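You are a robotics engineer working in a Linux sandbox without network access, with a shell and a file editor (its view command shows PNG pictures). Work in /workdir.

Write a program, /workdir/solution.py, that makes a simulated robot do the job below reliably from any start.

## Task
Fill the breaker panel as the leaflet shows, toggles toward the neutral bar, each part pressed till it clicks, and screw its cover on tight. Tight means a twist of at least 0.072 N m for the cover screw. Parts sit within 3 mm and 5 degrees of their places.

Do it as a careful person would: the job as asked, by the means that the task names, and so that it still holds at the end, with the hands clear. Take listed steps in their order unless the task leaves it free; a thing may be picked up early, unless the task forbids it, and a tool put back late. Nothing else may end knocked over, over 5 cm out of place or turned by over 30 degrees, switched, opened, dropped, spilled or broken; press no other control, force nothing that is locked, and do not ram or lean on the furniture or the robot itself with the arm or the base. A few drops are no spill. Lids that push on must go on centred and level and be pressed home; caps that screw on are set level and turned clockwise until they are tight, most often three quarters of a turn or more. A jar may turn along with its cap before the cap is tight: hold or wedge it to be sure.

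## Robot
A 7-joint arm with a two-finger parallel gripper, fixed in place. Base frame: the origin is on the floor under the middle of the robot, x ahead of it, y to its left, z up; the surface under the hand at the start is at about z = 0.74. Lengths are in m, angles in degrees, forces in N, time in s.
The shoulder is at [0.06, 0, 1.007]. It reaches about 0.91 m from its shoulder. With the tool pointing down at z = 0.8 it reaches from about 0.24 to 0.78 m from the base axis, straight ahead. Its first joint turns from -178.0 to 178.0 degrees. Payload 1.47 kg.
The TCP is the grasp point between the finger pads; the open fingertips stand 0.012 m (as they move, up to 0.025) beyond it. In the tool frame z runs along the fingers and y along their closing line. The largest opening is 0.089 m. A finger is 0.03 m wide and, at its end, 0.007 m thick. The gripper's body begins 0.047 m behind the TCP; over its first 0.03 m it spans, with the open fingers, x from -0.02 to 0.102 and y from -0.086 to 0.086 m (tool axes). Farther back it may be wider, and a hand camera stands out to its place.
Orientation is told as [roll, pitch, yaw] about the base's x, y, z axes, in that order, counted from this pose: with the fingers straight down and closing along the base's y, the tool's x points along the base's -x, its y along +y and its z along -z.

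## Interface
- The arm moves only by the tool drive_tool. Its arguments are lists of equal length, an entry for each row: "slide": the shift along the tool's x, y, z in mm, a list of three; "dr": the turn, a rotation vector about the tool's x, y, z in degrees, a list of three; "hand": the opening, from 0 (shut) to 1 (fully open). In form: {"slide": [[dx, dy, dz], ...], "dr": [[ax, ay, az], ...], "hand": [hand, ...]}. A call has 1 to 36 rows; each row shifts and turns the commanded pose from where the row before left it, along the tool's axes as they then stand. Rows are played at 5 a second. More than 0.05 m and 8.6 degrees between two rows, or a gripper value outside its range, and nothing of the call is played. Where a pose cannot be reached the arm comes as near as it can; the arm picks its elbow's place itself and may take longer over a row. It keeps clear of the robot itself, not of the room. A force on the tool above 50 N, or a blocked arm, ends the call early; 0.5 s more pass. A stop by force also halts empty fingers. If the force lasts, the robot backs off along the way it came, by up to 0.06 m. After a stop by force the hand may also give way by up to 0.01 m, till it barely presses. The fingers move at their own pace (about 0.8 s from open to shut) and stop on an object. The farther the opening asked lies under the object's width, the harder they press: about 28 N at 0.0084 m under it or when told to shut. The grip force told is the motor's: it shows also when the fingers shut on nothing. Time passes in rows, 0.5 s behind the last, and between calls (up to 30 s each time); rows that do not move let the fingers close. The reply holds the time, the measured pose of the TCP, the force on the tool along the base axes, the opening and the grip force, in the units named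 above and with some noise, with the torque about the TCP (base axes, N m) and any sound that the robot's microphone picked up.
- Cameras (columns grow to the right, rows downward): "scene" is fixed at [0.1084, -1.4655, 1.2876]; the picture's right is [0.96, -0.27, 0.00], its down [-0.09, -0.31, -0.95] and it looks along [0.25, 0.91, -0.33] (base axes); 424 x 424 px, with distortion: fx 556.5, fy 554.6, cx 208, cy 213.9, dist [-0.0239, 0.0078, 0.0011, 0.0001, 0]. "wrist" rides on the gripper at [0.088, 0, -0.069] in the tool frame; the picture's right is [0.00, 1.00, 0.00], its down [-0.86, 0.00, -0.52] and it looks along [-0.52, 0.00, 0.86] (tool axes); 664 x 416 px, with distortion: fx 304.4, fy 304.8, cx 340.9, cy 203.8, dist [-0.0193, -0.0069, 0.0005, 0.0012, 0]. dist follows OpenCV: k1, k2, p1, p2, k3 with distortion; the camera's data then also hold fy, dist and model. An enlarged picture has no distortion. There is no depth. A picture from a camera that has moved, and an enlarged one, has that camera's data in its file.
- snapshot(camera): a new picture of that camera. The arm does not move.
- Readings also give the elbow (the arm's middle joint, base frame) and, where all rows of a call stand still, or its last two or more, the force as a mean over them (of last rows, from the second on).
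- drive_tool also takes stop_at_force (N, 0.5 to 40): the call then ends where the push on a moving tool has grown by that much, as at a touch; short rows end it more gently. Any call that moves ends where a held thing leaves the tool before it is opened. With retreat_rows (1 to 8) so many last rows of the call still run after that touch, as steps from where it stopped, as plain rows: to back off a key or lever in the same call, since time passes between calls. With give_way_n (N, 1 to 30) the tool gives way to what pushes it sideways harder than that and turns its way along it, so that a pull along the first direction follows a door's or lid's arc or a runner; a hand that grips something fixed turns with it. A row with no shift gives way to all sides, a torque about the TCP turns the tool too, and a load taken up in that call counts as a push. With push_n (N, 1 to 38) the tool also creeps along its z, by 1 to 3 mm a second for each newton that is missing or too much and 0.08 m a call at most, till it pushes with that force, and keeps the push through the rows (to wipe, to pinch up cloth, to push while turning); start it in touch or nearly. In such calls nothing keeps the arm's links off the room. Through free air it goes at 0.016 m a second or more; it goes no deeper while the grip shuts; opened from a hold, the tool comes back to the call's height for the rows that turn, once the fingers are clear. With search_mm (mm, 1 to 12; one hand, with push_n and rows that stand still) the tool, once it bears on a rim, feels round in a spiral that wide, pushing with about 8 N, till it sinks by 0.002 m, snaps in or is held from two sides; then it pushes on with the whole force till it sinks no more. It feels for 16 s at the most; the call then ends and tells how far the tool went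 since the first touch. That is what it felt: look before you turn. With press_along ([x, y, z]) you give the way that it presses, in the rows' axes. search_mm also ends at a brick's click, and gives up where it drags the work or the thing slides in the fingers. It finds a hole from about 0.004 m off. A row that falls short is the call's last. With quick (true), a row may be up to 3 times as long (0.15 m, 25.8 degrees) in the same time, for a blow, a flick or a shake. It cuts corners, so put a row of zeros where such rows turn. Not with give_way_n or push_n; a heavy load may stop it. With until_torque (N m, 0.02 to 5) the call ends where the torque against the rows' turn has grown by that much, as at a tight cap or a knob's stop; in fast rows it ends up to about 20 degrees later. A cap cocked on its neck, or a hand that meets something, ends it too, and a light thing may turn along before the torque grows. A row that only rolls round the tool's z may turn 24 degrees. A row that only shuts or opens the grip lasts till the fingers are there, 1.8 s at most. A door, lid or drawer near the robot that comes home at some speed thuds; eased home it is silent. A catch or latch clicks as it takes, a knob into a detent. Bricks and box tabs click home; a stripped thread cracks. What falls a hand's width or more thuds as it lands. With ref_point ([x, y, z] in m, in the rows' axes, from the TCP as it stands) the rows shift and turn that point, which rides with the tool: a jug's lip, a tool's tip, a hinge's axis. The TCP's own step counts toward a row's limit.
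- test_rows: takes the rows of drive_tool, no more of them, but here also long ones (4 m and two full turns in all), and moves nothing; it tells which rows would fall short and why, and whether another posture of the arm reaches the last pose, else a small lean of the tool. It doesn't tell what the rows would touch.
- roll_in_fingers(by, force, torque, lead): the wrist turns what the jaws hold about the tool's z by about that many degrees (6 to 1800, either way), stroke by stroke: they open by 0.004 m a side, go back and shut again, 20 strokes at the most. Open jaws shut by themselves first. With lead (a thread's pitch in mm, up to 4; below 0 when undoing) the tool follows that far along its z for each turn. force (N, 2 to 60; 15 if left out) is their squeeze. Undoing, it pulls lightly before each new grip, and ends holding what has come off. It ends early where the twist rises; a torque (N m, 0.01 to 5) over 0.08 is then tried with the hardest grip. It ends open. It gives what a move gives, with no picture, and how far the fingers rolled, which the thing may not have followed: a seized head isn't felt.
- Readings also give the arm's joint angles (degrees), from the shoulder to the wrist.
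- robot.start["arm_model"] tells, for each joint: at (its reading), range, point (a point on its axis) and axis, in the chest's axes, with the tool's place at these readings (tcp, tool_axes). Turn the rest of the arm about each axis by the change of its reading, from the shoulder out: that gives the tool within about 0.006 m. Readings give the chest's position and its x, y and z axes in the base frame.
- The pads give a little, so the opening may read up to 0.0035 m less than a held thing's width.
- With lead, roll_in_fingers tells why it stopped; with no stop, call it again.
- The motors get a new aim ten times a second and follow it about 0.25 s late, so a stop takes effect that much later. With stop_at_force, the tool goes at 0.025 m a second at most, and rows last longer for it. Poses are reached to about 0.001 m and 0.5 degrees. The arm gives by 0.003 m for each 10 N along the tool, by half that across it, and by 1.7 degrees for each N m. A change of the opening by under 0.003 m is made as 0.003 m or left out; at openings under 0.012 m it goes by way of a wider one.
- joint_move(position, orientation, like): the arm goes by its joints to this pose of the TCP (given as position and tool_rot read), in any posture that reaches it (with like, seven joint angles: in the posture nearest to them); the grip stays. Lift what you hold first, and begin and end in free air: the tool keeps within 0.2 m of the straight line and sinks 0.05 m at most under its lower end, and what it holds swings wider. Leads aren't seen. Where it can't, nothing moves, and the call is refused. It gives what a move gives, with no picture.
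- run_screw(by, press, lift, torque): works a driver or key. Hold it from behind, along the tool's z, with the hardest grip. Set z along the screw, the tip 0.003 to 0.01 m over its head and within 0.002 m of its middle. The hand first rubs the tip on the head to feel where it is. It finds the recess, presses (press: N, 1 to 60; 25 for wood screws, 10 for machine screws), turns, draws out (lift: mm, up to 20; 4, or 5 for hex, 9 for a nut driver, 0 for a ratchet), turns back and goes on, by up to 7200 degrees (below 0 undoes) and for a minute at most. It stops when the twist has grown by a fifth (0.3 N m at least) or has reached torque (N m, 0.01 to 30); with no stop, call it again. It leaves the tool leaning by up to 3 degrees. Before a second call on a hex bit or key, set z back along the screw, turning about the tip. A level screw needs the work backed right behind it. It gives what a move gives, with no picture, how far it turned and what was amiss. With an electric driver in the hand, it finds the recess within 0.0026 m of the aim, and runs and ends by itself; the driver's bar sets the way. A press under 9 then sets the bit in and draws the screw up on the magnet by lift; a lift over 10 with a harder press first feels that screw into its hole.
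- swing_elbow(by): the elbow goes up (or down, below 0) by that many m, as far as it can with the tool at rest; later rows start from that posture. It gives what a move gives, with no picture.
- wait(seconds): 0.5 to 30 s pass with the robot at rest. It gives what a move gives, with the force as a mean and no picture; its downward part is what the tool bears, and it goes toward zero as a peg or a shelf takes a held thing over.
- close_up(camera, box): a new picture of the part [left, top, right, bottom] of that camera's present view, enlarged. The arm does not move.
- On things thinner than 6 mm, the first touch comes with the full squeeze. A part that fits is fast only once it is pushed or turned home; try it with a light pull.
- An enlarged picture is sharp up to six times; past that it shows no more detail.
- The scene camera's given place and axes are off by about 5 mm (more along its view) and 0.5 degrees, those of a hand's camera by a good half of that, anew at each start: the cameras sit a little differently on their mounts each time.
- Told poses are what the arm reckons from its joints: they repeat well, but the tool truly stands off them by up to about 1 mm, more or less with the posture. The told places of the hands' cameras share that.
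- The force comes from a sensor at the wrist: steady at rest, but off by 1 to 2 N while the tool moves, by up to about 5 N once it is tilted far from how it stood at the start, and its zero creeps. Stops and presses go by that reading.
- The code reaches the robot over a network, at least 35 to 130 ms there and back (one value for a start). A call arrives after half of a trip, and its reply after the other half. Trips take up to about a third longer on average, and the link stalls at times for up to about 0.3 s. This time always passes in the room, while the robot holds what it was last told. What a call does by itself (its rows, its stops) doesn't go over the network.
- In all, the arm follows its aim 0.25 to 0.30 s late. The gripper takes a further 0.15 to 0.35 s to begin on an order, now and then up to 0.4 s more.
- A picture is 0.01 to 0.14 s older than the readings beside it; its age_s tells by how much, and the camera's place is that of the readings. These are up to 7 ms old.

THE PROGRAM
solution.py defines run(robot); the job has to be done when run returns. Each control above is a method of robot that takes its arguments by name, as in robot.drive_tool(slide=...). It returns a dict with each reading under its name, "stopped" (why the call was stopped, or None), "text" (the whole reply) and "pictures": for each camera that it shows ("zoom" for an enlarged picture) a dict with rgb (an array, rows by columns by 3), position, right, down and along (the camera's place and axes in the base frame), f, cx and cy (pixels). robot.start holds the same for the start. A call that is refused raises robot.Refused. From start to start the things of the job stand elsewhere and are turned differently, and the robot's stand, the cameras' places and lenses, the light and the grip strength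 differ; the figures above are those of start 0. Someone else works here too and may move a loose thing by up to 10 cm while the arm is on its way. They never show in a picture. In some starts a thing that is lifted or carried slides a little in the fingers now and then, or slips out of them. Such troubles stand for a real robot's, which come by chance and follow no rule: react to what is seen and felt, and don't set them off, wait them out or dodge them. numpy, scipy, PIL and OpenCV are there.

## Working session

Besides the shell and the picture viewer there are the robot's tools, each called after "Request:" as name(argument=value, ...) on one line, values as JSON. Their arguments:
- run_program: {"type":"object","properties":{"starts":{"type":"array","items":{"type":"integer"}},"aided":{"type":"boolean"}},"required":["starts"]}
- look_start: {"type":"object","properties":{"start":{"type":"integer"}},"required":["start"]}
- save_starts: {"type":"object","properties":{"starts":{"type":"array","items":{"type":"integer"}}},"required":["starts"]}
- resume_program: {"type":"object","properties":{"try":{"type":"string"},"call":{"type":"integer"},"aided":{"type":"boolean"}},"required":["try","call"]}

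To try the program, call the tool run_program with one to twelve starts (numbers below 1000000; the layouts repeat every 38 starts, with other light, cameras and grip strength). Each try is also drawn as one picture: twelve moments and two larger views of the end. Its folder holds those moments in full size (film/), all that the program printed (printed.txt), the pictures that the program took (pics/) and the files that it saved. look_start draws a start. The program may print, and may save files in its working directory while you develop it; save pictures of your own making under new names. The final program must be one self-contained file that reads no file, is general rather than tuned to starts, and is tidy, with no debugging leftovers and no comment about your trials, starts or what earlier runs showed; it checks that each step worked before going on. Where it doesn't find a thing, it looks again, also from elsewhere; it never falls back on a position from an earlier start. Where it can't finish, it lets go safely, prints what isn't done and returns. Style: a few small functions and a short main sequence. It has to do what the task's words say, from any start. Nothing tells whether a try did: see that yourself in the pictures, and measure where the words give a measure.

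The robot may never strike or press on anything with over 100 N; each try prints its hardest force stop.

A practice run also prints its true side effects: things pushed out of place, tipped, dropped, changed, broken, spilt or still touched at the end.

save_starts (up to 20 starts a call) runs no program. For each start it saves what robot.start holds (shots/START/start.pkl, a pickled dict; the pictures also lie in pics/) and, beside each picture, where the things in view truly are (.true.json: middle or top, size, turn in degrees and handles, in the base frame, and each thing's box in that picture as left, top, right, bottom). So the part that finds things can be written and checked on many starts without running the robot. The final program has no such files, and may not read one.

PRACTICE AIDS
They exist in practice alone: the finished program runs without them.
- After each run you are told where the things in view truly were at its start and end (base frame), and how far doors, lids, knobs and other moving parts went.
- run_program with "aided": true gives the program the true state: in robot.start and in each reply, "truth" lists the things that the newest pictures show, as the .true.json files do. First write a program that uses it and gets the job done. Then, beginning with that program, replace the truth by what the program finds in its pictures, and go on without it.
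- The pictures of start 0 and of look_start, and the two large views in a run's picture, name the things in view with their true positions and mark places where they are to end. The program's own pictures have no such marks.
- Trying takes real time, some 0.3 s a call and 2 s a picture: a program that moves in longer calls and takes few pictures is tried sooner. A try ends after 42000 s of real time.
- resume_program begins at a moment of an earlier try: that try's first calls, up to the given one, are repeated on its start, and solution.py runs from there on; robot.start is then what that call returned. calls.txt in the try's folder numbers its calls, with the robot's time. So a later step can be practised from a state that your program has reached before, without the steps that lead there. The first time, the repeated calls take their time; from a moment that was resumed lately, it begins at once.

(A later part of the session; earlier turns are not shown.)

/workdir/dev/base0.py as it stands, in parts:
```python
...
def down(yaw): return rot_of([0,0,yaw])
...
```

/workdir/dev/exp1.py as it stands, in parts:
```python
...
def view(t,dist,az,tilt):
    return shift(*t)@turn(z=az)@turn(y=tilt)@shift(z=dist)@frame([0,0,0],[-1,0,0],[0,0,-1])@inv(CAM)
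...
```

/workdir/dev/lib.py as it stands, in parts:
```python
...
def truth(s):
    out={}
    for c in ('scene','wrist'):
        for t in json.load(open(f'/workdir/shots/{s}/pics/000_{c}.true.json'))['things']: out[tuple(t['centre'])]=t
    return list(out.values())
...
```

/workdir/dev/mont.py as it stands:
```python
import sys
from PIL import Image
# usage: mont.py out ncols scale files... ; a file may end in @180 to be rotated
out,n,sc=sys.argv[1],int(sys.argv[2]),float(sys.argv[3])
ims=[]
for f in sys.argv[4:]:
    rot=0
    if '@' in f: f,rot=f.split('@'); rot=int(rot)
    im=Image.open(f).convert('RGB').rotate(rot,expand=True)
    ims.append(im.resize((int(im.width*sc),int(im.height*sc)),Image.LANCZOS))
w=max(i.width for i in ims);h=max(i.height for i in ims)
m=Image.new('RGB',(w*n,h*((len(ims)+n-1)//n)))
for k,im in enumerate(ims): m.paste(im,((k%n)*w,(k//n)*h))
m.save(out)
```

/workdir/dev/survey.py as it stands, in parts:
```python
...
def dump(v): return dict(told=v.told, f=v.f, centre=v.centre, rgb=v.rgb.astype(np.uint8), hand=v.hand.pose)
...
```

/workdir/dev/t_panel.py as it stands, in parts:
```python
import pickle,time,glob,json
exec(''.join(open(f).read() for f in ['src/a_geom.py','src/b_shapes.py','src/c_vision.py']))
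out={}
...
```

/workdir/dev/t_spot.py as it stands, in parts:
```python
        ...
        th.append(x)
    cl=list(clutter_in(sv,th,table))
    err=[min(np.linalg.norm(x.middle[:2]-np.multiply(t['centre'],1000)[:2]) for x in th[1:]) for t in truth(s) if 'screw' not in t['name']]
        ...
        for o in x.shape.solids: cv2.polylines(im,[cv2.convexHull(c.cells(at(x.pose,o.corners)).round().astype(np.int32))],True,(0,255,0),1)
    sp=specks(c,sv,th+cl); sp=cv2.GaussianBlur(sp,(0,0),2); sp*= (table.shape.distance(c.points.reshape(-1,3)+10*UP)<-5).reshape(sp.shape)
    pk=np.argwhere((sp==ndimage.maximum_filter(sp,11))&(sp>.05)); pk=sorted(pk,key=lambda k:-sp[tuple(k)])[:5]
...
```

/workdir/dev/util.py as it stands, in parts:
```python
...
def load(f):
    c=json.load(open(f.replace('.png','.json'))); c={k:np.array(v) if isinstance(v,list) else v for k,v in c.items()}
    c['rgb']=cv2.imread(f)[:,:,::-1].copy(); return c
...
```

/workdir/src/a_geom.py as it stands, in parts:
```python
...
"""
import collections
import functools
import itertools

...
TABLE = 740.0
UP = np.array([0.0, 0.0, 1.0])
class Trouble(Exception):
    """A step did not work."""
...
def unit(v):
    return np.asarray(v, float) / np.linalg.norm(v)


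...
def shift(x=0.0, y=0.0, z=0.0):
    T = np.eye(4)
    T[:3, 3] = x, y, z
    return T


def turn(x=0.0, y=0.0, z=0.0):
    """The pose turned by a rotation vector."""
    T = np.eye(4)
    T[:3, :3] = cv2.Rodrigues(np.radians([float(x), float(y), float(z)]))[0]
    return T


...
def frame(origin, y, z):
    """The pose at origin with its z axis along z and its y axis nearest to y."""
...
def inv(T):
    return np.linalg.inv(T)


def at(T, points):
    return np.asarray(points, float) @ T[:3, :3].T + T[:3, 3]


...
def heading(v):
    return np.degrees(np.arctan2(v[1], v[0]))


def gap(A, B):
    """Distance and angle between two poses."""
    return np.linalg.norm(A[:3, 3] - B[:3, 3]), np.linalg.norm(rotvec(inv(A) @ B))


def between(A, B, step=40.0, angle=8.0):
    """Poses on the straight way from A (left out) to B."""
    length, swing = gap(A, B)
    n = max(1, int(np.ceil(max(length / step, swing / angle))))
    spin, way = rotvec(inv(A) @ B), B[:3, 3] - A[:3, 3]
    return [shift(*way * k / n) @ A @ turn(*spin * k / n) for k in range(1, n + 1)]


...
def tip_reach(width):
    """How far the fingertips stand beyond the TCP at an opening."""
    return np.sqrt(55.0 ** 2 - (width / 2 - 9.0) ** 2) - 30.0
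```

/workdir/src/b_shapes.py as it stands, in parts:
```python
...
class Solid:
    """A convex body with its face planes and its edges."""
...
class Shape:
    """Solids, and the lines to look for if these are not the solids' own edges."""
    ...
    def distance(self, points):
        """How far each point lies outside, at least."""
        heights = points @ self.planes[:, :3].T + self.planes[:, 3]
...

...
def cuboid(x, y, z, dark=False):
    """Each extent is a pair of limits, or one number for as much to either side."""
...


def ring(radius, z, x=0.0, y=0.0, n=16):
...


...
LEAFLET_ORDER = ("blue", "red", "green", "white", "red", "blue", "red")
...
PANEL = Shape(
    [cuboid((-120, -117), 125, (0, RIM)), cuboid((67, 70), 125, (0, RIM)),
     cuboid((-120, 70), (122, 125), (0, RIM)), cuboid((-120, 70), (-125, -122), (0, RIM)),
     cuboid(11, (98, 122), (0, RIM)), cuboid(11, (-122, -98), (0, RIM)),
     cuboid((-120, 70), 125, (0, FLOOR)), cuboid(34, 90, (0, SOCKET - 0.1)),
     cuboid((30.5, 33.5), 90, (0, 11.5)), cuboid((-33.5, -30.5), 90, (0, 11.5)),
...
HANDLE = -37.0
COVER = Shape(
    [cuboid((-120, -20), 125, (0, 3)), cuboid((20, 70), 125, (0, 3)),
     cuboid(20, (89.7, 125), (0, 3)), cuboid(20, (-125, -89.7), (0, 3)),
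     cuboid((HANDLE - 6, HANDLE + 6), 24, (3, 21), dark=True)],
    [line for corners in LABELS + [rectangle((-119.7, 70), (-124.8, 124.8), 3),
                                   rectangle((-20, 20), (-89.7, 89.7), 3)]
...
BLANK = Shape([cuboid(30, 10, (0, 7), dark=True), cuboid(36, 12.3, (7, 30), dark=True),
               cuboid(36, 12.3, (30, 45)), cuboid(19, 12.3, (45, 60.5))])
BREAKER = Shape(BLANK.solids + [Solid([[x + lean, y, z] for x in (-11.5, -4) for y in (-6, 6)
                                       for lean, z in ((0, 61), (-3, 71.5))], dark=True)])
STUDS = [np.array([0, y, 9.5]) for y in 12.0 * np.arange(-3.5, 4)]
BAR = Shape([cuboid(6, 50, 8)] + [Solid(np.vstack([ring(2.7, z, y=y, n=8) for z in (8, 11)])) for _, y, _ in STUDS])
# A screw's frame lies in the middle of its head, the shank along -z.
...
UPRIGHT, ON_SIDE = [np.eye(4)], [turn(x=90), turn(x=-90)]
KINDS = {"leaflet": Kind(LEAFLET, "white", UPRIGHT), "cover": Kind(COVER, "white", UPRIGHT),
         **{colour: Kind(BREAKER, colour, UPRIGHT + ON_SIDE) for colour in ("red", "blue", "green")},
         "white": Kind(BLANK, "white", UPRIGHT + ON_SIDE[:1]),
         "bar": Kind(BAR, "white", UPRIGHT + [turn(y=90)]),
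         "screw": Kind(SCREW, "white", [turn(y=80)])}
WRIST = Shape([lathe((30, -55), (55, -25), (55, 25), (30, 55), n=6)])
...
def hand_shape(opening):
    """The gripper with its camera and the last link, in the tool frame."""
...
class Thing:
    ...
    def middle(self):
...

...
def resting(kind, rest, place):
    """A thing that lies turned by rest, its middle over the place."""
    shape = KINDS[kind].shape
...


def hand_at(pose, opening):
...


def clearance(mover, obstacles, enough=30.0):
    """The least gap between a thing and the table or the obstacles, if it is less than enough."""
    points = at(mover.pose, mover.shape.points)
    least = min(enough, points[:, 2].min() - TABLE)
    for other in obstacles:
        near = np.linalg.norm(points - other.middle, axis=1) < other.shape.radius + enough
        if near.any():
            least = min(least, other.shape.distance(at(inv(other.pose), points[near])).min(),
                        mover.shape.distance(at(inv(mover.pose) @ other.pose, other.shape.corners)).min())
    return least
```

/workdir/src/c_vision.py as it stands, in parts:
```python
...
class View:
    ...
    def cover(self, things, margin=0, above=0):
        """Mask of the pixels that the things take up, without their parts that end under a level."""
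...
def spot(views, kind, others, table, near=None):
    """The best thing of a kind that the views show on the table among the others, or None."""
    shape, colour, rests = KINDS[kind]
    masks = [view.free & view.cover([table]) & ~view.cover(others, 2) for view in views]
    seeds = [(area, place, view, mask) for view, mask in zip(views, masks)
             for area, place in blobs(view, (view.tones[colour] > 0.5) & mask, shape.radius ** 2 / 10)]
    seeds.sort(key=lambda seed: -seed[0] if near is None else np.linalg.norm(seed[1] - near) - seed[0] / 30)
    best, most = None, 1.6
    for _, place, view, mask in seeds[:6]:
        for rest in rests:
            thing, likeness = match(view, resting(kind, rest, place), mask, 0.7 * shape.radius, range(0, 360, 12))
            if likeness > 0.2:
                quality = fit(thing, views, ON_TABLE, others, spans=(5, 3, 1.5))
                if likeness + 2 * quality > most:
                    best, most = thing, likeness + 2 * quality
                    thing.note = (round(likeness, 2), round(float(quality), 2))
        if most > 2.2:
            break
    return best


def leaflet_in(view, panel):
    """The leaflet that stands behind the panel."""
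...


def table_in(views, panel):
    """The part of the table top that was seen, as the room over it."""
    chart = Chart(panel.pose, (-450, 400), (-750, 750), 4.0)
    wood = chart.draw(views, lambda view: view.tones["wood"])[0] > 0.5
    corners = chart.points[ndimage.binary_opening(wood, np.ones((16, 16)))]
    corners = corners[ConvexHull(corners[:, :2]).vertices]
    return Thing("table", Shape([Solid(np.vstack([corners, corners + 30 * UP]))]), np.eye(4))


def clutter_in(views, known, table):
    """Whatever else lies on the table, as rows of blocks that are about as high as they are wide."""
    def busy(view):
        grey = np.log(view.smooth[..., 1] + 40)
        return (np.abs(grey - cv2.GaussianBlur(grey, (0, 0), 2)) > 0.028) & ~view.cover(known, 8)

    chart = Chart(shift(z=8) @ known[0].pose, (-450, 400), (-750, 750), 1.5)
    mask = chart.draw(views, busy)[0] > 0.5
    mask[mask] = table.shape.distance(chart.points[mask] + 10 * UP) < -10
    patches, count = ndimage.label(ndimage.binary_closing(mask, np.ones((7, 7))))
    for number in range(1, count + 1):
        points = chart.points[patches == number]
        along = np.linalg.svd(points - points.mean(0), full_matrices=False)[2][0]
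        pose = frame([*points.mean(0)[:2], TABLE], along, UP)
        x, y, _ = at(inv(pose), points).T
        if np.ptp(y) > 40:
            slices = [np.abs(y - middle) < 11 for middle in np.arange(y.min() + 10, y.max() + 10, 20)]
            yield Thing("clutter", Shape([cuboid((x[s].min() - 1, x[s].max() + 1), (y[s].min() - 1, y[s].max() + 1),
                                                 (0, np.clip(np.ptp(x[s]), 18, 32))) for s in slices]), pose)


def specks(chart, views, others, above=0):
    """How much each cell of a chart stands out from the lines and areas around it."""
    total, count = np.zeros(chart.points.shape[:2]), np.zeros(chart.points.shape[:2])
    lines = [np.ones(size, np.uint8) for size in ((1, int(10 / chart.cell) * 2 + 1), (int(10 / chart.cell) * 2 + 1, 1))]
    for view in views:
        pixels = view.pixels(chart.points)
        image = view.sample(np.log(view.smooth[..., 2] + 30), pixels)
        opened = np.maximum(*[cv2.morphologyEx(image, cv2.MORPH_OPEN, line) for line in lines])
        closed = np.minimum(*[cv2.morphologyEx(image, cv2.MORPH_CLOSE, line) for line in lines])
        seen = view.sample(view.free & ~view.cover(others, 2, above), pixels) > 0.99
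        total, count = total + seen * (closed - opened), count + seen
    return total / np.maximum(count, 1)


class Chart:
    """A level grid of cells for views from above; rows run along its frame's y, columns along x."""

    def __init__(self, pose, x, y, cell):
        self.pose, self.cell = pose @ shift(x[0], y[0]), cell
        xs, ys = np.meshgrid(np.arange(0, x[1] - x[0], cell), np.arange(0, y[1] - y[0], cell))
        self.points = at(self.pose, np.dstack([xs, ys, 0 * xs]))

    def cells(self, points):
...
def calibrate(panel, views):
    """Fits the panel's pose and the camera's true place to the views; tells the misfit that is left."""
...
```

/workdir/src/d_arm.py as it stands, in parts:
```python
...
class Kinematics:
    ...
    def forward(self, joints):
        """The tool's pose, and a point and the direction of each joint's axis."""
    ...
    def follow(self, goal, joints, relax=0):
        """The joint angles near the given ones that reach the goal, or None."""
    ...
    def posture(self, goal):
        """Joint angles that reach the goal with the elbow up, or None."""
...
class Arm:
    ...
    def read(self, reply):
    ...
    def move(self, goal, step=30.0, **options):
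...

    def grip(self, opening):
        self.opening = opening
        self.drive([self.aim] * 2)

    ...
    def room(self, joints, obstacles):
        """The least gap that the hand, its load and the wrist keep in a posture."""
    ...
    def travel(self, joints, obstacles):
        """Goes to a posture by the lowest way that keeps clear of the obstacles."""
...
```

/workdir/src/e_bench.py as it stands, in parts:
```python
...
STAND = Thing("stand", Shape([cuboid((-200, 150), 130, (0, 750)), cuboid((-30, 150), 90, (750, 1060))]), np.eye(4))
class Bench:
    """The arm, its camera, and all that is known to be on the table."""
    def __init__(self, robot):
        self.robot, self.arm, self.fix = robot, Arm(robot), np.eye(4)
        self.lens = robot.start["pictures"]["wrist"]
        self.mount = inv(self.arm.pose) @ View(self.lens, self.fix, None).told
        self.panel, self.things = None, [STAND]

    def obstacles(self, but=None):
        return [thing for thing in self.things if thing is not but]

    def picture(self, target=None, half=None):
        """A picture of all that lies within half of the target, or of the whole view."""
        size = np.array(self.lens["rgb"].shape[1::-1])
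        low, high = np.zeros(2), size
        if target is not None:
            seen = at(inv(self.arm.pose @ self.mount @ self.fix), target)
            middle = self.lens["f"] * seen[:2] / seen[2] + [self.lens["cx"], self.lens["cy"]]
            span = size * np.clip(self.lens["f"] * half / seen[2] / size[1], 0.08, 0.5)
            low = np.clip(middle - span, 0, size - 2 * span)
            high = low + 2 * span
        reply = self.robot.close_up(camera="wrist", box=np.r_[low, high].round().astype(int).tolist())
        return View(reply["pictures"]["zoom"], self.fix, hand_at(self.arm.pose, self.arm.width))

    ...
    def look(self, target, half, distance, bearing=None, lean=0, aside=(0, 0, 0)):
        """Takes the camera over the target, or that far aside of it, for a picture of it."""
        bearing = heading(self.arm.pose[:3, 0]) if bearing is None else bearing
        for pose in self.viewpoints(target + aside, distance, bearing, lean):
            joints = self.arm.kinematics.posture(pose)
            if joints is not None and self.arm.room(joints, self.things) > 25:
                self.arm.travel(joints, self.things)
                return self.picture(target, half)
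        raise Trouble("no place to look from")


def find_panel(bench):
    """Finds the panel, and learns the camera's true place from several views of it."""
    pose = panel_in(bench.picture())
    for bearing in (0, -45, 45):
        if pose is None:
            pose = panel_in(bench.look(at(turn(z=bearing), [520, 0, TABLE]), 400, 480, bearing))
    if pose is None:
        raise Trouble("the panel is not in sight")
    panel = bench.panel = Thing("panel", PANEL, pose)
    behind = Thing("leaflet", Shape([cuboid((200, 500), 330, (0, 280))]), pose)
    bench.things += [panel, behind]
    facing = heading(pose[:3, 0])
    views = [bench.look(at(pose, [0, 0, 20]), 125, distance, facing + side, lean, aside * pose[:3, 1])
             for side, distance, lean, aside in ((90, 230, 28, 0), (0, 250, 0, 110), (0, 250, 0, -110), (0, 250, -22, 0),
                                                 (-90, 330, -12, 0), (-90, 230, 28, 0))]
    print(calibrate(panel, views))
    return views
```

```bash
cd /workdir; tail -45 runs/016_start9/solution.py; python3 - <<'E'
import pickle
d=pickle.load(open('shots/9/start.pkl','rb'))
print({k:(v if k not in('pictures',) else {c:list(p) for c,p in v.items()}) for k,v in d.items()})
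E
```

```text
    return a.robot.close_up(camera='wrist',box=[int(max(0,u-h)),int(max(0,vv-h*.626)),int(min(664,u+h)),int(min(416,vv+h*.626))])
def szoom(a,t,half,sc):
    v=np.array([sc['right'],sc['down'],sc['along']])@(np.array(t)/1000-sc['position'])
    u=sc['cx']+sc['f']*v[0]/v[2]; w=sc['cy']+sc['f']*v[1]/v[2]; h=sc['f']*half/1000/v[2]
    a.robot.close_up(camera='scene',box=[int(u-h),int(w-h),int(u+h),int(w+h)])
def up(z): return shift(z=z)
import time
def swing(a,G,A,B,lift):
    a.move(up(lift)@A@G,20); n=between(up(lift)@A,up(lift)@B,30,7); a.drive([p@G for p in n])
def run(robot):
    a=Arm(robot); sc=robot.start['pictures']['scene']; t0=time.time()
    F=shift(656,196,746)@turn(z=-163)
    P=frame(F[:3,3],UP,-F[:3,1]); 
    e=P[:3,0]*np.sign(-P[1,0]*0+P[0,0])*-1   # end towards robot goes up
    def corner(c,zt,y,side):  # tool with a fingertip corner at c
        T=frame(c,y,zt); return T
    zt=unit(-e-UP); y=np.cross(zt,unit(UP-e))
    T=frame(P[:3,3]+25*e-5*UP,y,zt)@shift(16,0,-tip_reach(16))
    print(T.round(2)); G=inv(P)@T
    a.grip(32); a.jump(up(60)@T@shift(z=-30)); a.move(T@shift(z=-30)); say('at',a.move(T,10)); say('grip',a.grip(0))
    ax=np.cross(e,UP); Q=shift(480,330,790)@turn(z=0)@turn(*ax*90)@shift(*-P[:3,3])@P; Q[:3,3]=[640,170,790]
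    swing(a,G,P,Q,60); say('w',a.grip(0)); a.move(up(4)@Q@G,20); say('set',a.move(up(-4)@Q@G,2,stop_at_force=3)); szoom(a,Q[:3,3],90,sc); say('open',a.grip(34))
    a.move(a.aim@shift(z=-40),10); a.move(up(60)@a.aim); szoom(a,Q[:3,3],90,sc)
    b=Q[:3,2]; zt=unit(-b-UP); x=unit(b-UP)
    T=frame(Q[:3,3]+20*UP-6*b,np.cross(zt,x),zt)@shift(-16,0,-tip_reach(12)); G=inv(Q)@T
    a.jump(up(50)@T@shift(z=-45)); a.move(T@shift(z=-45)); say('at',a.move(T,10)); zoom(a,at(a.pose,[0,0,20]),50); say('grip',a.grip(0))
    W=shift(*Q[:3,3])@turn(*np.cross(b,UP)*90)@shift(*-Q[:3,3])@Q; W[:3,3]=[620,200,748]
    swing(a,G,Q,up(42)@W,30); a.move(up(4)@W@G,20); say('set',a.move(up(-4)@W@G,2,stop_at_force=3)); a.grip(30); a.move(a.aim@shift(z=-30),10); a.move(up(50)@a.aim)
    G=shift(z=-1+tip_reach(12))@DOWN
    if (W@G)[1,0]<0: G=G@turn(z=180)
    a.jump(up(60)@W@G); zoom(a,W[:3,3],70); a.move(W@G,10); say('grip',a.grip(0)); a.move(up(120)@W@G)
    D=BOX@shift(-78,0,25+8)@turn(z=90)
    if (D@G)[1,0]<0: D=D@turn(z=180)
    a.jump(up(80)@D@G); a.move(up(4)@D@G,20); zoom(a,D[:3,3],70)
    for f in (4,12,25,38):
        say('push%d'%f,a.move(up(-15)@a.aim,2,stop_at_force=f)); print((inv(D@G)@a.pose)[:3,3].round(1))
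    a.grip(22); a.move(up(100)@a.aim,20)
    # blank
    P=shift(493,-224,740)@turn(z=-93+90*0); G=shift(-5,0,46+tip_reach(38))@DOWN
    P=shift(493,-224,740)@turn(z=87)
    a.grip(56); a.jump(up(50)@P@G); zoom(a,P[:3,3]+[0,0,50],60); a.move(P@G,10); say('grip',a.grip(0)); a.move(up(100)@P@G); say('w',a.grip(0))
    D=BOX@shift(0,0,7)@turn(z=90); a.move(up(93)@D@G); a.move(up(9)@D@G,20);  zoom(a,D[:3,3]+[0,0,30],70)
    for f in (4,12,25,38):
        say('push%d'%f,a.move(up(-15)@a.aim,2,stop_at_force=f)); print((inv(D@G)@a.pose)[:3,3].round(1))
    a.grip(50); a.move(up(100)@a.aim,20); zoom(a,D[:3,3],150); print(time.time()-t0)
{'stopped': None, 'text': 'clock: 0.0\nposition: [0.4529, -0.0319, 1.1058]\ntool_rot: [0.0, 0.0, 0.0]\nforce: [0.0, 0.0, 0.0]\nmoment: [0.0, 0.0, 0.0]\ngrip_width: 0.0888\ngrip_force: 0.1\njoint angles: [-90.4, -43.7, 55.8, 107.9, 35.3, 98.5, 142.3]\nelbow: [0.1049, 0.181, 1.2387]\nchest position: [0.0001, -0.0001, 1.0072]\nchest axes: [[1.0, 0.0, 0.0], [0.0, 1.0, 0.0], [0.0, 0.0, 1.0]]', 'clock': 0.0, 'position': [0.4529, -0.0319, 1.1058], 'tool_rot': [0.0, 0.0, 0.0], 'force': [0.0, 0.0, 0.0], 'moment': [0.0, 0.0, 0.0], 'grip_width': 0.0888, 'grip_force': 0.1, 'joint angles': [-90.4, -43.7, 55.8, 107.9, 35.3, 98.5, 142.3], 'elbow': [0.1049, 0.181, 1.2387], 'chest position': [0.0001, -0.0001, 1.0072], 'chest axes': [[1.0, 0.0, 0.0], [0.0, 1.0, 0.0], [0.0, 0.0, 1.0]], 'pictures': {'scene': ['position', 'right', 'down', 'along', 'f', 'cx', 'cy', 'fy', 'dist', 'model', 'age_s', 'rgb'], 'wrist': ['position', 'right', 'down', 'along', 'f', 'cx', 'cy', 'fy', 'dist', 'model', 'age_s', 'rgb']}, 'arm_model': {'at': [-90.42, -43.68, 55.76, 107.87, 35.29, 98.49, 142.29], 'range': [[-175.0, 175.0], [-116.0, 118.0], [-175.0, 175.0], [-3.0, 181.0], [-175.0, 175.0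], [-95.0, 178.0], [-175.0, 175.0]], 'point': [[0.06, 0.0, 0.0], [0.06, 0.0, 0.0], [0.0615, 0.2024, 0.2119], [0.1047, 0.1807, 0.2323], [0.3926, 0.0145, 0.3455], [0.3926, 0.0145, 0.3455], [0.4528, -0.0319, 0.2486]], 'axis': [[0.0, 0.0, 1.0], [1.0, -0.0074, 0.0], [0.0051, 0.6906, 0.7232], [0.5671, 0.5936, -0.5709], [0.7823, -0.6051, 0.1479], [0.6118, 0.791, 0.0006], [0.0006, 0.0002, -1.0]], 'slides': [False, False, False, False, False, False, False], 'tcp': [0.4529, -0.0319, 0.0988], 'tool_axes': [[-1.0, 0.0001, -0.0006], [0.0001, 1.0, 0.0002], [0.0006, 0.0002, -1.0]]}}
```

```bash
cd /workdir; python3 - <<'E'
import re
p='src/c_vision.py'; s=open(p).read()
s=s.replace("""                    thing.note = (round(likeness, 2), round(float(quality), 2))
""","")
s=s.replace("view.free & ~view.cover(others, 2, above), pixels)","view.free & ~view.cover(others, margin, above), pixels)").replace("def specks(chart, views, others, above=0):","def specks(chart, views, others, margin, above=0):")
s=s.replace("        if np.ptp(y) > 40:\n","        if np.ptp(y) > 40 and np.ptp(x) > 14:\n")
open(p,'w').write(s)

p='src/d_arm.py'; s=open(p).read()
s=s.replace('''    def grip(self, opening):
''','''    def settle(self, goal, within=0.3):
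        """Corrects the aim till the measured pose is the goal."""
        for _ in range(5):
            if gap(self.pose, goal)[0] < within:
                break
            self.move(goal @ inv(self.pose) @ self.aim)

    def grip(self, opening):
''')
open(p,'w').write(s)

p='src/e_bench.py'; s=open(p).read()
s=s.replace('''        self.panel, self.things = None, [STAND]

    def obstacles(self, but=None):
        return [thing for thing in self.things if thing is not but]
''','''        self.panel, self.table, self.fixed, self.loose = None, None, [STAND], []
        self.wanted, self.surveys = ["cover", *LEAFLET_ORDER, "bar"], 0

    def obstacles(self, but=None):
        return [thing for thing in self.fixed + self.loose if thing is not but]
''').replace("self.arm.room(joints, self.things)","self.arm.room(joints, self.obstacles())").replace("self.arm.travel(joints, self.things)","self.arm.travel(joints, self.obstacles())")
s=s.replace('''    bench.things += [panel, behind]
''','''    bench.fixed = [STAND, panel, behind]
''').replace('''    print(calibrate(panel, views))
    return views
''','''    if calibrate(panel, views) > 0.8:
        raise Trouble("the views of the panel do not agree")
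    bench.fixed[2] = leaflet_in(bench.look(at(pose, [200, 20, 30]), 190, 400, facing, -20), panel) or behind
    return views


def survey(bench):
    """Looks over the whole table, each time from other places, and notes what lies where."""
    pose, aside = bench.panel.pose, 40 * (0, 1, -1)[bench.surveys % 3]
    bench.surveys += 1
    bench.arm.grip(0)
    views = [bench.look(at(pose, [x, y + aside, 10]), 150, 420, heading(pose[:3, 0]))
             for x, y in ((-130, 350), (90, 350), (90, -30), (-130, -30), (-130, -410), (90, -410))]
    bench.table, bench.loose = bench.table or table_in(views, bench.panel), []
    for kind in bench.wanted:
        bench.loose += filter(None, [spot(views, kind, bench.obstacles(), bench.table)])
    bench.loose += clutter_in(views, bench.panel, bench.obstacles(), bench.table)
    bench.loose += screws_in(views, bench.panel, bench.obstacles(), bench.table)
''')
open(p,'w').write(s)
p='src/c_vision.py'; s=open(p).read()
s=s.replace("def clutter_in(views, known, table):","def clutter_in(views, panel, known, table):").replace("shift(z=8) @ known[0].pose","shift(z=8) @ panel.pose")
s=s.replace('''class Chart:''','''def screws_in(views, panel, known, table):
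    """The specks on the table that may be screws, the plainest first."""
    chart = Chart(shift(z=4) @ panel.pose, (-300, 300), (-750, 750), 1.5)
    scores = cv2.GaussianBlur(specks(chart, views, known, 8), (0, 0), 2)
    peaks = (scores == ndimage.maximum_filter(scores, 11)) & (scores > 0.12)
    places = chart.points[peaks][np.argsort(-scores[peaks])] - 4 * UP
    return [resting("screw", KINDS["screw"].rests[0], place)
            for place in places[table.shape.distance(places + 10 * UP) < -5][:5]]


class Chart:''')
open(p,'w').write(s)
E
cat > dev/t_scr.py <<'E'
exec(open('/workdir/dev/lib.py').read())
sc=pickle.load(open('dev/scenes.pkl','rb'))
def scene(s):
    th=[]
    for k,P,c in sc[s]:
        th.append(Thing(k,Shape([Solid(x) for x in c]) if c else PANEL if k=='panel' else KINDS[k].shape,P))
    return th[:-1],th[-1]
if __name__=='__main__':
  for s in sorted(sc):
    p,cal,sv=survey(s); th,table=scene(s); th=[x for x in th if x.kind!='clutter']
    cl=list(clutter_in(sv,p,th,table)); th+=cl
    sc[s]=[(x.kind,x.pose,[o.corners for o in x.shape.solids] if x.kind in('clutter','table') else None) for x in th+[table]]
    T=[np.multiply(t['centre'],1000) for t in truth(s) if 'cover screw' in t['name']]
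    print(s,len(cl),[(at(inv(p.pose),x.middle)[:2].round().tolist(),'*'*int(any(np.linalg.norm(x.middle-t)<12 for t in T))) for x in screws_in(sv,p,th,table)],[at(inv(p.pose),t).round().tolist() for t in T])
  pickle.dump(sc,open('dev/scenes.pkl','wb'))
E
python3 dev/t_scr.py
```

```text
4 3 [([-212.0, -183.0], '*')] [[-215.0, -182.0, 4.0], [43.0, -109.0, 8.0]]
8 2 [([-74.0, -153.0], '*')] [[-73.0, -157.0, 3.0], [-42.0, -5.0, 8.0]]
9 2 [([-180.0, -166.0], '*'), ([128.0, -199.0], '*')] [[124.0, -201.0, 4.0], [-183.0, -166.0, 3.0]]
11 2 [([-234.0, -36.0], '*'), ([60.0, -332.0], '*')] [[-238.0, -36.0, 3.0], [59.0, -335.0, 3.0]]
12 2 [([-86.0, -316.0], '*')] [[-82.0, -313.0, 4.0]]
13 2 [([-122.0, -362.0], '*'), ([-120.0, -398.0], '*')] [[-120.0, -393.0, 3.0], [-125.0, -360.0, 3.0]]
14 2 [([-162.0, -213.0], '*')] [[12.0, -52.0, 9.0], [-161.0, -215.0, 3.0]]
15 2 [([-99.0, -350.0], '*'), ([-126.0, -287.0], '*')] [[-127.0, -284.0, 4.0], [-101.0, -345.0, 4.0]]
16 2 [([-109.0, -242.0], '*'), ([-85.0, -402.0], '*')] [[-113.0, -242.0, 3.0], [-87.0, -399.0, 3.0]]
17 2 [([-202.0, -316.0], '*'), ([-43.0, -318.0], '*')] [[-51.0, -321.0, 4.0], [-208.0, -320.0, 5.0]]
18 2 [([-88.0, -166.0], '*'), ([-144.0, -291.0], '*')] [[-145.0, -293.0, 4.0], [-90.0, -165.0, 4.0]]
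19 2 [([-49.0, -440.0], '*'), ([-72.0, -284.0], '*')] [[-70.0, -282.0, 4.0], [-50.0, -440.0, 4.0]]
```

```bash
cd /workdir; cat > src/f_handling.py <<'E'


# ---------------------------------------------------------------- taking and putting down

Grip = collections.namedtuple("Grip", "pose width flaw")
PLAY, HOVER, STEEPEST = 12.0, 75.0, 77.0


def pinches(middle, across, width, depths, sides=(0,), angles=range(0, 360, 15), rolls=(0, 180), flaw=0):
    """Tool poses in a thing's frame that close across it; the first depth and the first side are the best."""
    axes = frame(middle, across, -UP if across[2] == 0 else [1, 0, 0])
    return [Grip(axes @ turn(y=angle) @ turn(z=roll) @ shift(side, 0, depth - tip_reach(width)), width,
                 flaw + abs(depth - depths[0]) + abs(side - sides[0]) / 2)
            for depth, side, angle, roll in itertools.product(depths, sides, angles, rolls)]


def harmless(shape, grips):
    """The grips where only the pads touch the thing."""
    def gap_to(grip):
        hand = hand_at(grip.pose, grip.width + 4)
        return min(shape.distance(at(grip.pose, hand.shape.points)).min(),
                   hand.shape.distance(at(inv(grip.pose), shape.corners)).min())
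    return [grip for grip in grips if gap_to(grip) > 0.9]


@functools.lru_cache(maxsize=None)
def grips_for(shape):
    """All the ways to hold a thing of that shape."""
    if shape is COVER:
        return harmless(shape, pinches([HANDLE, 0, 12], [1, 0, 0], 12, (6, 2, -2, -5), (0, 8, -8))
                        + pinches([HANDLE, 0, 12], [0, 1, 0], 48, (6, 2, -2, -5), (0, 6, -6), flaw=10))
    if shape is BAR:
        return [grip for y in (0, 15, -15, 30, -30) for across, width in (([1, 0, 0], 12), ([0, 0, 1], 16))
                for grip in pinches([0, y, 0], across, width, (3, -1, -5, -9), flaw=abs(y) / 5)]
    return harmless(shape, pinches([0, 0, 26], [1, 0, 0], 72, (7, 2, -2, -6), (0, 7, -7))
                    + pinches([0, 0, 53], [1, 0, 0], 38, (6, 1, -3, -7), (0, 5, -5, 10, -10), flaw=15))


def slant(pose):
    """How far the tool is tilted from straight down."""
    return np.degrees(np.arccos(np.clip(-pose[2, 2], -1, 1)))


def backed_off(pose):
    return pose @ shift(z=-HOVER)


def lifted(pose):
    return shift(z=HOVER) @ pose


def access(bench, pose, width, obstacles, margin):
    """The posture in which the hand works at a pose, with the ways to it from behind and above free; or None."""
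    if clearance(hand_at(pose, width), [], 2) < 1.5:
        return None
    ways = between(backed_off(pose), pose, 25) + between(pose, lifted(pose), 25)
    hands = [hand_at(pose, width)] + [hand_at(stop, width + PLAY) for stop in ways]
    if any(clearance(hand, obstacles, margin, table=False) < margin for hand in hands):
        return None
    joints = bench.arm.kinematics.posture(pose)
    if joints is None or any(bench.arm.kinematics.follow(stop, joints) is None
                             for stop in (backed_off(pose), lifted(pose), shift(z=-8) @ pose)):
        return None
    wrist = Thing("wrist", WRIST, shift(*bench.arm.kinematics.forward(joints)[1][5]))
    return joints if clearance(wrist, obstacles) > 15 else None


def usable(bench, thing, grips, rest, margin):
    """The grips, the best first, by which a thing can be taken as it lies and be put down as rest lies."""
    def level(grip):
        return all(abs(pose[2, 1]) < 0.1 and slant(pose) < STEEPEST
                   for pose in (thing.pose @ grip.pose, rest.pose @ grip.pose))

    def cost(grip):
        return grip.flaw + (slant(thing.pose @ grip.pose) ** 2 + slant(rest.pose @ grip.pose) ** 2) / 200

    for grip in sorted(filter(level, grips), key=cost):
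        if (clearance(hand_at(rest.pose @ grip.pose, grip.width), [], 2) >= 1.5
                and access(bench, thing.pose @ grip.pose, grip.width, bench.obstacles(thing), margin) is not None):
            yield grip


def free_places(bench, thing):
    """Open places on the table, the roomiest and nearest first."""
    places = Chart(shift(z=TABLE), (150, 700), (-600, 600), 20).points.reshape(-1, 3)
    room = np.min([-bench.table.shape.distance(places + 500 * UP)]
                  + [other.shape.distance(at(inv(other.pose), places + 2 * UP)) for other in bench.obstacles(thing)], 0)
    reach = np.linalg.norm((places - bench.arm.kinematics.points[0])[:, :2], axis=1)
    cost = np.abs(reach - 450) / 6 + np.linalg.norm(places - thing.middle, axis=1) / 15 - np.minimum(room, 90)
    cost[room < thing.shape.radius + 5] = np.inf
    for _ in range(8):
        if np.isfinite(cost.min()):
            place = places[cost.argmin()]
            cost[np.linalg.norm(places - place, axis=1) < 60] = np.inf
            yield place


def stagings(bench, thing, grip, rest):
    """Where a thing held by a grip can be put down turned by rest."""
    for place in free_places(bench, thing):
        outward = unit((place - bench.arm.kinematics.points[0]) * [1, 1, 0])
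        staged = [resting(thing.kind, turn(z=angle) @ rest, place) for angle in range(0, 360, 30)]
        for goal in sorted(staged, key=lambda goal: -outward @ at(goal.pose @ grip.pose - shift(*place), [0, 0, 0])
                           - outward @ (goal.pose @ grip.pose)[:3, :3] @ [30, 0, 100]):
            if access(bench, goal.pose @ grip.pose, grip.width, bench.obstacles(thing), 10) is not None:
                yield goal


def next_rests(thing):
    """How a thing is to be put down next on its way to standing upright."""
    if thing.shape is BAR and abs(thing.pose[2, 1]) < 0.5 and thing.pose[2, 2] < 0.5:
        return ON_SIDE
    return UPRIGHT


def ways_on(bench, thing, grips, margin):
    """Grips that bring a thing nearer to its place, each with the rest that follows (None for the place)."""
    if thing.pose[2, 2] > 0.5:
        yield from ((grip, None) for grip in usable(bench, thing, grips, thing, margin))
        return
    for rest in next_rests(thing):
        after = resting(thing.kind, rest, TABLE * UP)
        for grip in itertools.islice(usable(bench, thing, grips_for(thing.shape), after, margin), 6):
            yield grip, rest


def ways_aside(bench, thing, margin):
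    for grip in itertools.islice(usable(bench, thing, grips_for(thing.shape), thing, margin), 6):
        yield grip, thing.pose


def next_move(bench, thing, grips):
    """The grip to take a thing by, and where to put it down if it can't go to its place by one of the grips yet."""
    for grip, rest in itertools.chain(ways_on(bench, thing, grips, 5), ways_on(bench, thing, grips, 1.5),
                                      ways_aside(bench, thing, 5), ways_aside(bench, thing, 1)):
        if rest is None:
            return grip, None
        for goal in itertools.islice(stagings(bench, thing, grip, rest), 24):
            with bench.without(thing):
                if any(ways_on(bench, goal, grips, 5)):
                    return grip, goal
    raise Trouble(f"no way to take the {thing.kind} part")
E
python3 - <<'E'
p='/workdir/src/b_shapes.py'; s=open(p).read()
s=s.replace('''def clearance(mover, obstacles, enough=30.0):''','''def clearance(mover, obstacles, enough=30.0, table=True):''').replace("    least = min(enough, points[:, 2].min() - TABLE)\n","    least = min(enough, points[:, 2].min() - TABLE) if table else enough\n")
s=s.replace('''BAR = Shape([cuboid(6, 50, 8)] + [Solid(np.vstack([ring(2.7, z, y=y, n=8) for z in (8, 11)])) for _, y, _ in STUDS])''','''BAR = Shape([cuboid(6, 50, 8)] + [Solid(np.vstack([ring(2.7, z, y=y, n=8) for z in (8, 11)])) for _, y, _ in STUDS])''')
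open(p,'w').write(s)
p='/workdir/src/e_bench.py'; s=open(p).read()
s=s.replace('''    def picture(self''','''    @contextlib.contextmanager
    def without(self, thing):
        loose, self.loose = self.loose, [other for other in self.loose if other is not thing]
        try:
            yield
        finally:
            self.loose = loose

    def picture(self''')
open(p,'w').write(s)
p='/workdir/src/a_geom.py'; s=open(p).read()
s=s.replace("import collections\n","import collections\nimport contextlib\n")
open(p,'w').write(s)
p='/workdir/src/c_vision.py'; s=open(p).read()
s=s.replace("corners + 30 * UP","corners + 1000 * UP").replace("table.shape.distance(chart.points[mask] + 10 * UP)","table.shape.distance(chart.points[mask] + 500 * UP)").replace("table.shape.distance(places + 10 * UP)","table.shape.distance(places + 500 * UP)")
open(p,'w').write(s)
E
grep -n "cover(\[table" src/*.py
```

```text
src/c_vision.py:218:    masks = [view.free & view.cover([table]) & ~view.cover(others, 2) for view in views]
```

```bash
cd /workdir; python3 - <<'E'
p='/workdir/src/c_vision.py'; s=open(p).read()
s=s.replace("corners + 1000 * UP","corners + 30 * UP").replace("table.shape.distance(chart.points[mask] + 500 * UP) < -10","inset(table, chart.points[mask]) > 10").replace("table.shape.distance(places + 500 * UP) < -5","inset(table, places) > 5")
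s=s.replace('''def clutter_in(''','''def inset(table, points):
    """How far each point lies inside the table's edge."""
    sides = table.shape.planes[np.abs(table.shape.planes[:, 2]) < 0.5]
    return -(points @ sides[:, :3].T + sides[:, 3]).max(1)


def clutter_in(''')
open(p,'w').write(s)
p='/workdir/src/f_handling.py'; s=open(p).read()
s=s.replace("[-bench.table.shape.distance(places + 500 * UP)]","[inset(bench.table, places)]")
s=s.replace('''        for goal in sorted(staged, key=lambda goal: -outward @ at(goal.pose @ grip.pose - shift(*place), [0, 0, 0])
                           - outward @ (goal.pose @ grip.pose)[:3, :3] @ [30, 0, 100]):''','''        for goal in sorted(staged, key=lambda goal: -outward @ (goal.pose @ grip.pose)[:3, :3] @ [1, 0, 3]):''')
open(p,'w').write(s)
E
cat > dev/t_plan.py <<'E'
__name__='x'
exec(open('/workdir/dev/t_scr.py').read())
class FakeRobot:
    def __init__(s,n): s.start=pickle.load(open(f'/workdir/shots/{n}/start.pkl','rb'))
def bench_of(s):
    b=Bench(FakeRobot(s)); th,table=scene(s); b.panel=th[0]; b.table=table; b.fixed=[STAND]+th[:2]; b.loose=th[2:]; return b
NOSE=pinches([0,0,53],[1,0,0],38,(7,),(-5,),(0,),(0,)); NOSE=[g for g in pinches([0,0,53],[1,0,0],38,(7,),(-5,),(0,)) if g.pose[1,0]<0]
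BARG=pinches([0,0,0],[1,0,0],12,(3,),(0,),(0,))
COVG=[g for g in grips_for(COVER) if slant(g.pose)<35]
if len(sys.argv)>1 and sys.argv[1].isdigit():
  t=time.time(); print(len(grips_for(BREAKER)),len(grips_for(BLANK)),len(grips_for(BAR)),len(COVG),time.time()-t,NOSE[0].pose.round(1))
  for s in map(int,sys.argv[1:]):
    b=bench_of(s); print('start',s)
    for k in ['bar',*LEAFLET_ORDER,'cover']:
        G={'bar':BARG,'cover':COVG}.get(k,NOSE); log=[]; t=time.time()
        for th in sorted([x for x in b.loose if x.kind==k],key=lambda x:np.linalg.norm(x.middle)):
          try:
            log.append(f'r{np.linalg.norm(th.middle[:2]-[60,0]):.0f}')
            for n in range(6):
                g,goal=next_move(b,th,G)
                log.append(f'w{g.width}f{g.flaw:.0f}:{slant(th.pose@g.pose):.0f}'+(f'>{slant(goal.pose@g.pose):.0f}' if goal else ''))
                if goal is None: break
                th.pose=goal.pose
            b.loose.remove(th); break
          except Trouble as e: log.append('FAIL')
        print('  ',k,round(time.time()-t,1),' '.join(log))
E
time python3 dev/t_plan.py 9 13 15
```

```text
824 824 1920 174 0.9789261817932129 [[ 0.  -1.   0.  -0. ]
 [-1.  -0.   0.   5. ]
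 [ 0.   0.  -1.  70.1]
 [ 0.   0.   0.   1. ]]
start 9
   bar 0.4 r628 w16f8:30>60 w12f8:60>30 w12f0:0
   blue 0.1 r283 w72f4:30>60 w38f0:0
   red 0.1 r290 w72f4:30>60 w38f0:0
   green 0.1 r557 w72f4:30>60 w38f0:0
   white 0.0 r488 w38f0:0
   red 0.1 r512 w72f4:30>60 w38f0:0
   blue 0.4 r746 w72f4:15>15 w72f4:30>60 w38f0:0
   red 0.1 r612 w72f12:15>75 w38f0:0
   cover 0.0 r456 w12f0:0
start 13
   bar 0.5 r798 w16f14:30>60 w12f8:60>30 w12f0:0
   blue 0.1 r465 w72f4:30>60 w38f0:0
   red 0.1 r392 w72f8:45>45 w38f0:0
   green 0.1 r529 w72f4:30>60 w38f0:0
   white 0.3 r383 w72f0:0>0 w72f4:30>60 w38f0:0
   red 0.1 r462 w72f12:15>75 w38f0:0
   blue 1.0 r751 FAIL
   red 0.1 r591 w72f12:15>75 w38f0:0
   cover 0.0 r622 w12f0:0
start 15
   bar 0.2 r643 w16f8:30>60 w12f12:45>45 w12f0:0
   blue 0.0 r422 w38f0:0
   red 0.0 r327 w72f4:30>60 w38f0:0
   green 0.1 r573 w72f5:30>60 w38f0:0
   white 0.2 r531 w38f25:15>75 w38f0:0
   red 0.1 r504 w72f4:30>60 w38f0:0
   blue 0.1 r612 w72f12:15>75 w38f0:0
   red 0.3 r664 w72f0:0>0 w72f4:30>60 w38f0:0
   cover 0.0 r498 w12f0:0
real	0m6.272s
user	0m8.476s
sys	0m0.096s
```

```bash
cd /workdir; sed -i 's/clutter_in(sv,th,table)/clutter_in(sv,p,th,table)/; s/f.{x.kind\[0\]}{x.note\[0\]:.2f}\/{x.note\[1\]:.2f}./x.kind[0]/; s/specks(c,sv,th+cl)/specks(c,sv,th+cl,8)/' dev/t_spot.py; python3 dev/t_spot.py 0 1 2 3 5 6 7 10 | grep -v specks; sed -i 's/(7,),(-5,),(0,)) if/(7,),(5,),(0,)) if/' dev/t_plan.py; python3 dev/t_plan.py 0 1 2 3 4 5 6 7 8 10 11 12 14 16 17 18 19 | grep -E "start|FAIL|>.*>.*(w38|>)"
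```

```text
no leaflet
0 13.4 [215.  20.   0.] c^ r r r b b g w b 2 [1, 3, 2, 2, 2, 2, 1, 3, 2]
no leaflet
1 10.7 [215.  20.   0.] c^ r r r b b g w b 2 [1, 1, 0, 0, 1, 1, 0, 1, 2]
2 8.5 [208.  58.   0.] c^ r r r b b g w^ b 2 [1, 0, 1, 0, 0, 1, 0, 0, 1]
3 8.7 [205. -68.   0.] c^ r r r b b g w^ b 3 [2, 1, 1, 2, 2, 1, 1, 2, 2]
5 8.3 [212.  48.   0.] c^ r r r b b g w b 2 [1, 1, 0, 0, 0, 1, 0, 0, 2]
6 8.8 [175.  69.   0.] c^ r r r b b g^ w b 2 [0, 1, 1, 1, 1, 1, 1, 1, 1]
7 9.6 [196. -62.   0.] c^ r r r b b g w b 2 [1, 1, 0, 1, 1, 1, 0, 0, 0]
10 11.0 [201. -42.   0.] c^ r r r b b g w b 2 [1, 1, 0, 0, 1, 0, 1, 0, 2]
start 0
start 1
   white 0.3 r703 w72f0:0>0 w72f4:30>60 w38f0:0
start 2
start 3
   red 0.7 r687 w72f0:0>0 w72f4:30>60 w38f0:0
start 4
   red 0.6 r232 w72f0:0>0 w72f4:30>60 w38f0:0
   green 1.0 r279 w72f0:0>0 w72f4:30>60 w38f0:0
   white 0.5 r704 w72f0:0>0 w72f8:45>45 w38f0:0
   red 0.3 r576 w72f4:0>0 w72f4:30>60 w38f0:0
start 5
   blue 0.3 r666 w72f4:0>0 w72f4:30>60 w38f0:0
start 6
   red 1.1 r798 FAIL
start 7
   blue 0.4 r780 w72f4:30>30 w72f4:30>60 w38f0:0
start 8
   blue 0.4 r279 w72f4:0>0 w72f4:30>60 w38f0:0
start 10
start 11
   blue 0.7 r332 w72f12:30>30 w72f4:30>60 w38f0:0
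   red 0.3 r704 w72f0:0>0 w72f4:30>60 w38f0:0
start 12
   green 0.5 r777 w72f4:15>15 w72f12:15>75 w38f0:0
start 14
   red 1.1 r243 w72f0:0>0 w72f12:15>75 w38f0:0
   red 0.6 r758 w72f4:15>15 w72f4:30>60 w38f0:0
start 16
   white 0.3 r651 w72f0:0>0 w72f8:45>45 w38f0:0
start 17
   green 0.5 r689 w72f0:0>0 w72f4:30>60 w38f0:0
   red 0.4 r769 w72f5:15>15 w72f4:30>60 w38f0:0
start 18
   blue 0.3 r572 w72f0:0>0 w72f4:30>60 w38f0:0
start 19
   blue 0.7 r251 w72f0:0>0 w72f12:15>75 w38f0:0
```

```bash
cd /workdir; python3 - <<'E'
p='/workdir/src/f_handling.py'; s=open(p).read()
a=s.index("def harmless"); b=s.index("def slant")
s=s[:a]+'''def is_sound(shape, grip):
    """Whether both pads bear on the thing, and nothing else of the hand comes near it."""
    hand, tip = hand_shape(grip.width + 6), tip_reach(grip.width)
    for side in (1 - grip.width / 2, grip.width / 2 - 1):
        pad = [[x, side, tip - back] for x in range(-14, 15, 2) for back in range(1, 30, 2)]
        if 4 * np.sum(shape.distance(at(grip.pose, pad)) < 0) < 45:
            return False
    return min(shape.distance(at(grip.pose, hand.points)).min(),
               hand.distance(at(inv(grip.pose), shape.points)).min()) > 1.4


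@functools.lru_cache(maxsize=None)
def grips_for(shape):
    """All the ways to hold a thing of that shape."""
    if shape is COVER:
        grips = (pinches([HANDLE, 0, 12], [1, 0, 0], 12, (6, 2, -2, -5), (0, 8, -8))
                 + pinches([HANDLE, 0, 12], [0, 1, 0], 48, (6, 2, -2, -5), (0, 6, -6), flaw=10))
    elif shape is BAR:
        grips = [grip for y in (0, 15, -15, 30, -30) for across, width in (([1, 0, 0], 12), ([0, 0, 1], 16))
                 for grip in pinches([0, y, 0], across, width, (3, -1, -5, -9), flaw=abs(y) / 5)]
    else:
        grips = (pinches([0, 0, 26], [1, 0, 0], 72, (7, 2, -2, -6), (0, 7, -7))
                 + pinches([0, 0, 53], [1, 0, 0], 38, (6, 1, -3, -7), (0, 5, -5, 10, -10), flaw=15)
                 + pinches([12, 0, 30], [0, 0, 1], 60, (7, 2, -2, -6), (0, 6, -6, 12, -12), flaw=20))
    return [grip for grip in grips if is_sound(shape, grip)]


'''+s[b:]
open(p,'w').write(s)
p='/workdir/src/b_shapes.py'; s=open(p).read()
s=s.replace('''STUDS = [np.array([0, y, 9.5]) for y in 12.0 * np.arange(-3.5, 4)]
BAR = Shape([cuboid(6, 50, 8)] + [Solid(np.vstack([ring(2.7, z, y=y, n=8) for z in (8, 11)])) for _, y, _ in STUDS])''','''BAR = Shape([cuboid(6, 50, 8)] + [Solid(np.vstack([ring(2.7, z, y=y, n=8) for z in (8, 9.5)]))
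                                  for y in 12.0 * np.arange(-3.5, 4)])''')
open(p,'w').write(s)
E
python3 dev/t_plan.py 6 13 7 12 14 | grep -E "start|FAIL|>.*>.*(w38|>)|bar|^[0-9]"; python3 dev/mont.py 2>&1 | head -3; ls runs/016_start9/pics
```

```text
1184 1640 1612 136 5.029706716537476 [[ 0.  -1.   0.   0. ]
start 6
   bar 0.2 r663 w16f8:30>60 w12f12:45>45 w12f0:0
   red 0.6 r798 w60f31:15>15 w72f8:45>45 w38f0:0
start 13
   bar 0.4 r798 w16f14:30>60 w12f8:60>30 w12f0:0
   white 0.3 r383 w72f0:0>0 w72f4:30>60 w38f0:0
   blue 0.6 r751 w60f28:15>15 w72f4:30>60 w38f0:0
start 7
   bar 0.2 r703 w16f4:15>75 w12f12:45>45 w12f0:0
   blue 0.4 r780 w72f4:30>30 w72f4:30>60 w38f0:0
start 12
   bar 0.3 r770 w16f11:30>60 w12f8:60>30 w12f0:0
   green 0.5 r777 w72f4:15>15 w72f12:15>75 w38f0:0
start 14
   bar 0.2 r535 w16f8:30>60 w12f18:45>45 w12f0:0
   red 1.1 r243 w72f0:0>0 w72f12:15>75 w38f0:0
   red 0.3 r758 w72f4:15>15 w72f4:30>60 w38f0:0
Traceback (most recent call last):
  File "/workdir/dev/mont.py", line 4, in <module>
    out,n,sc=sys.argv[1],int(sys.argv[2]),float(sys.argv[3])
000_scene.json
000_scene.png
000_wrist.json
000_wrist.png
014_zoom.json
014_zoom.png
018_zoom.json
018_zoom.png
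023_zoom.json
023_zoom.png
036_zoom.json
036_zoom.png
043_zoom.json
043_zoom.png
055_zoom.json
055_zoom.png
063_zoom.json
063_zoom.png
072_zoom.json
072_zoom.png
```

```bash
cd /workdir; python3 dev/mont.py /tmp/a.png 3 0.9 runs/016_start9/pics/0{14,23,36,43,55,63}_zoom.png
```

```text
(no output)
```

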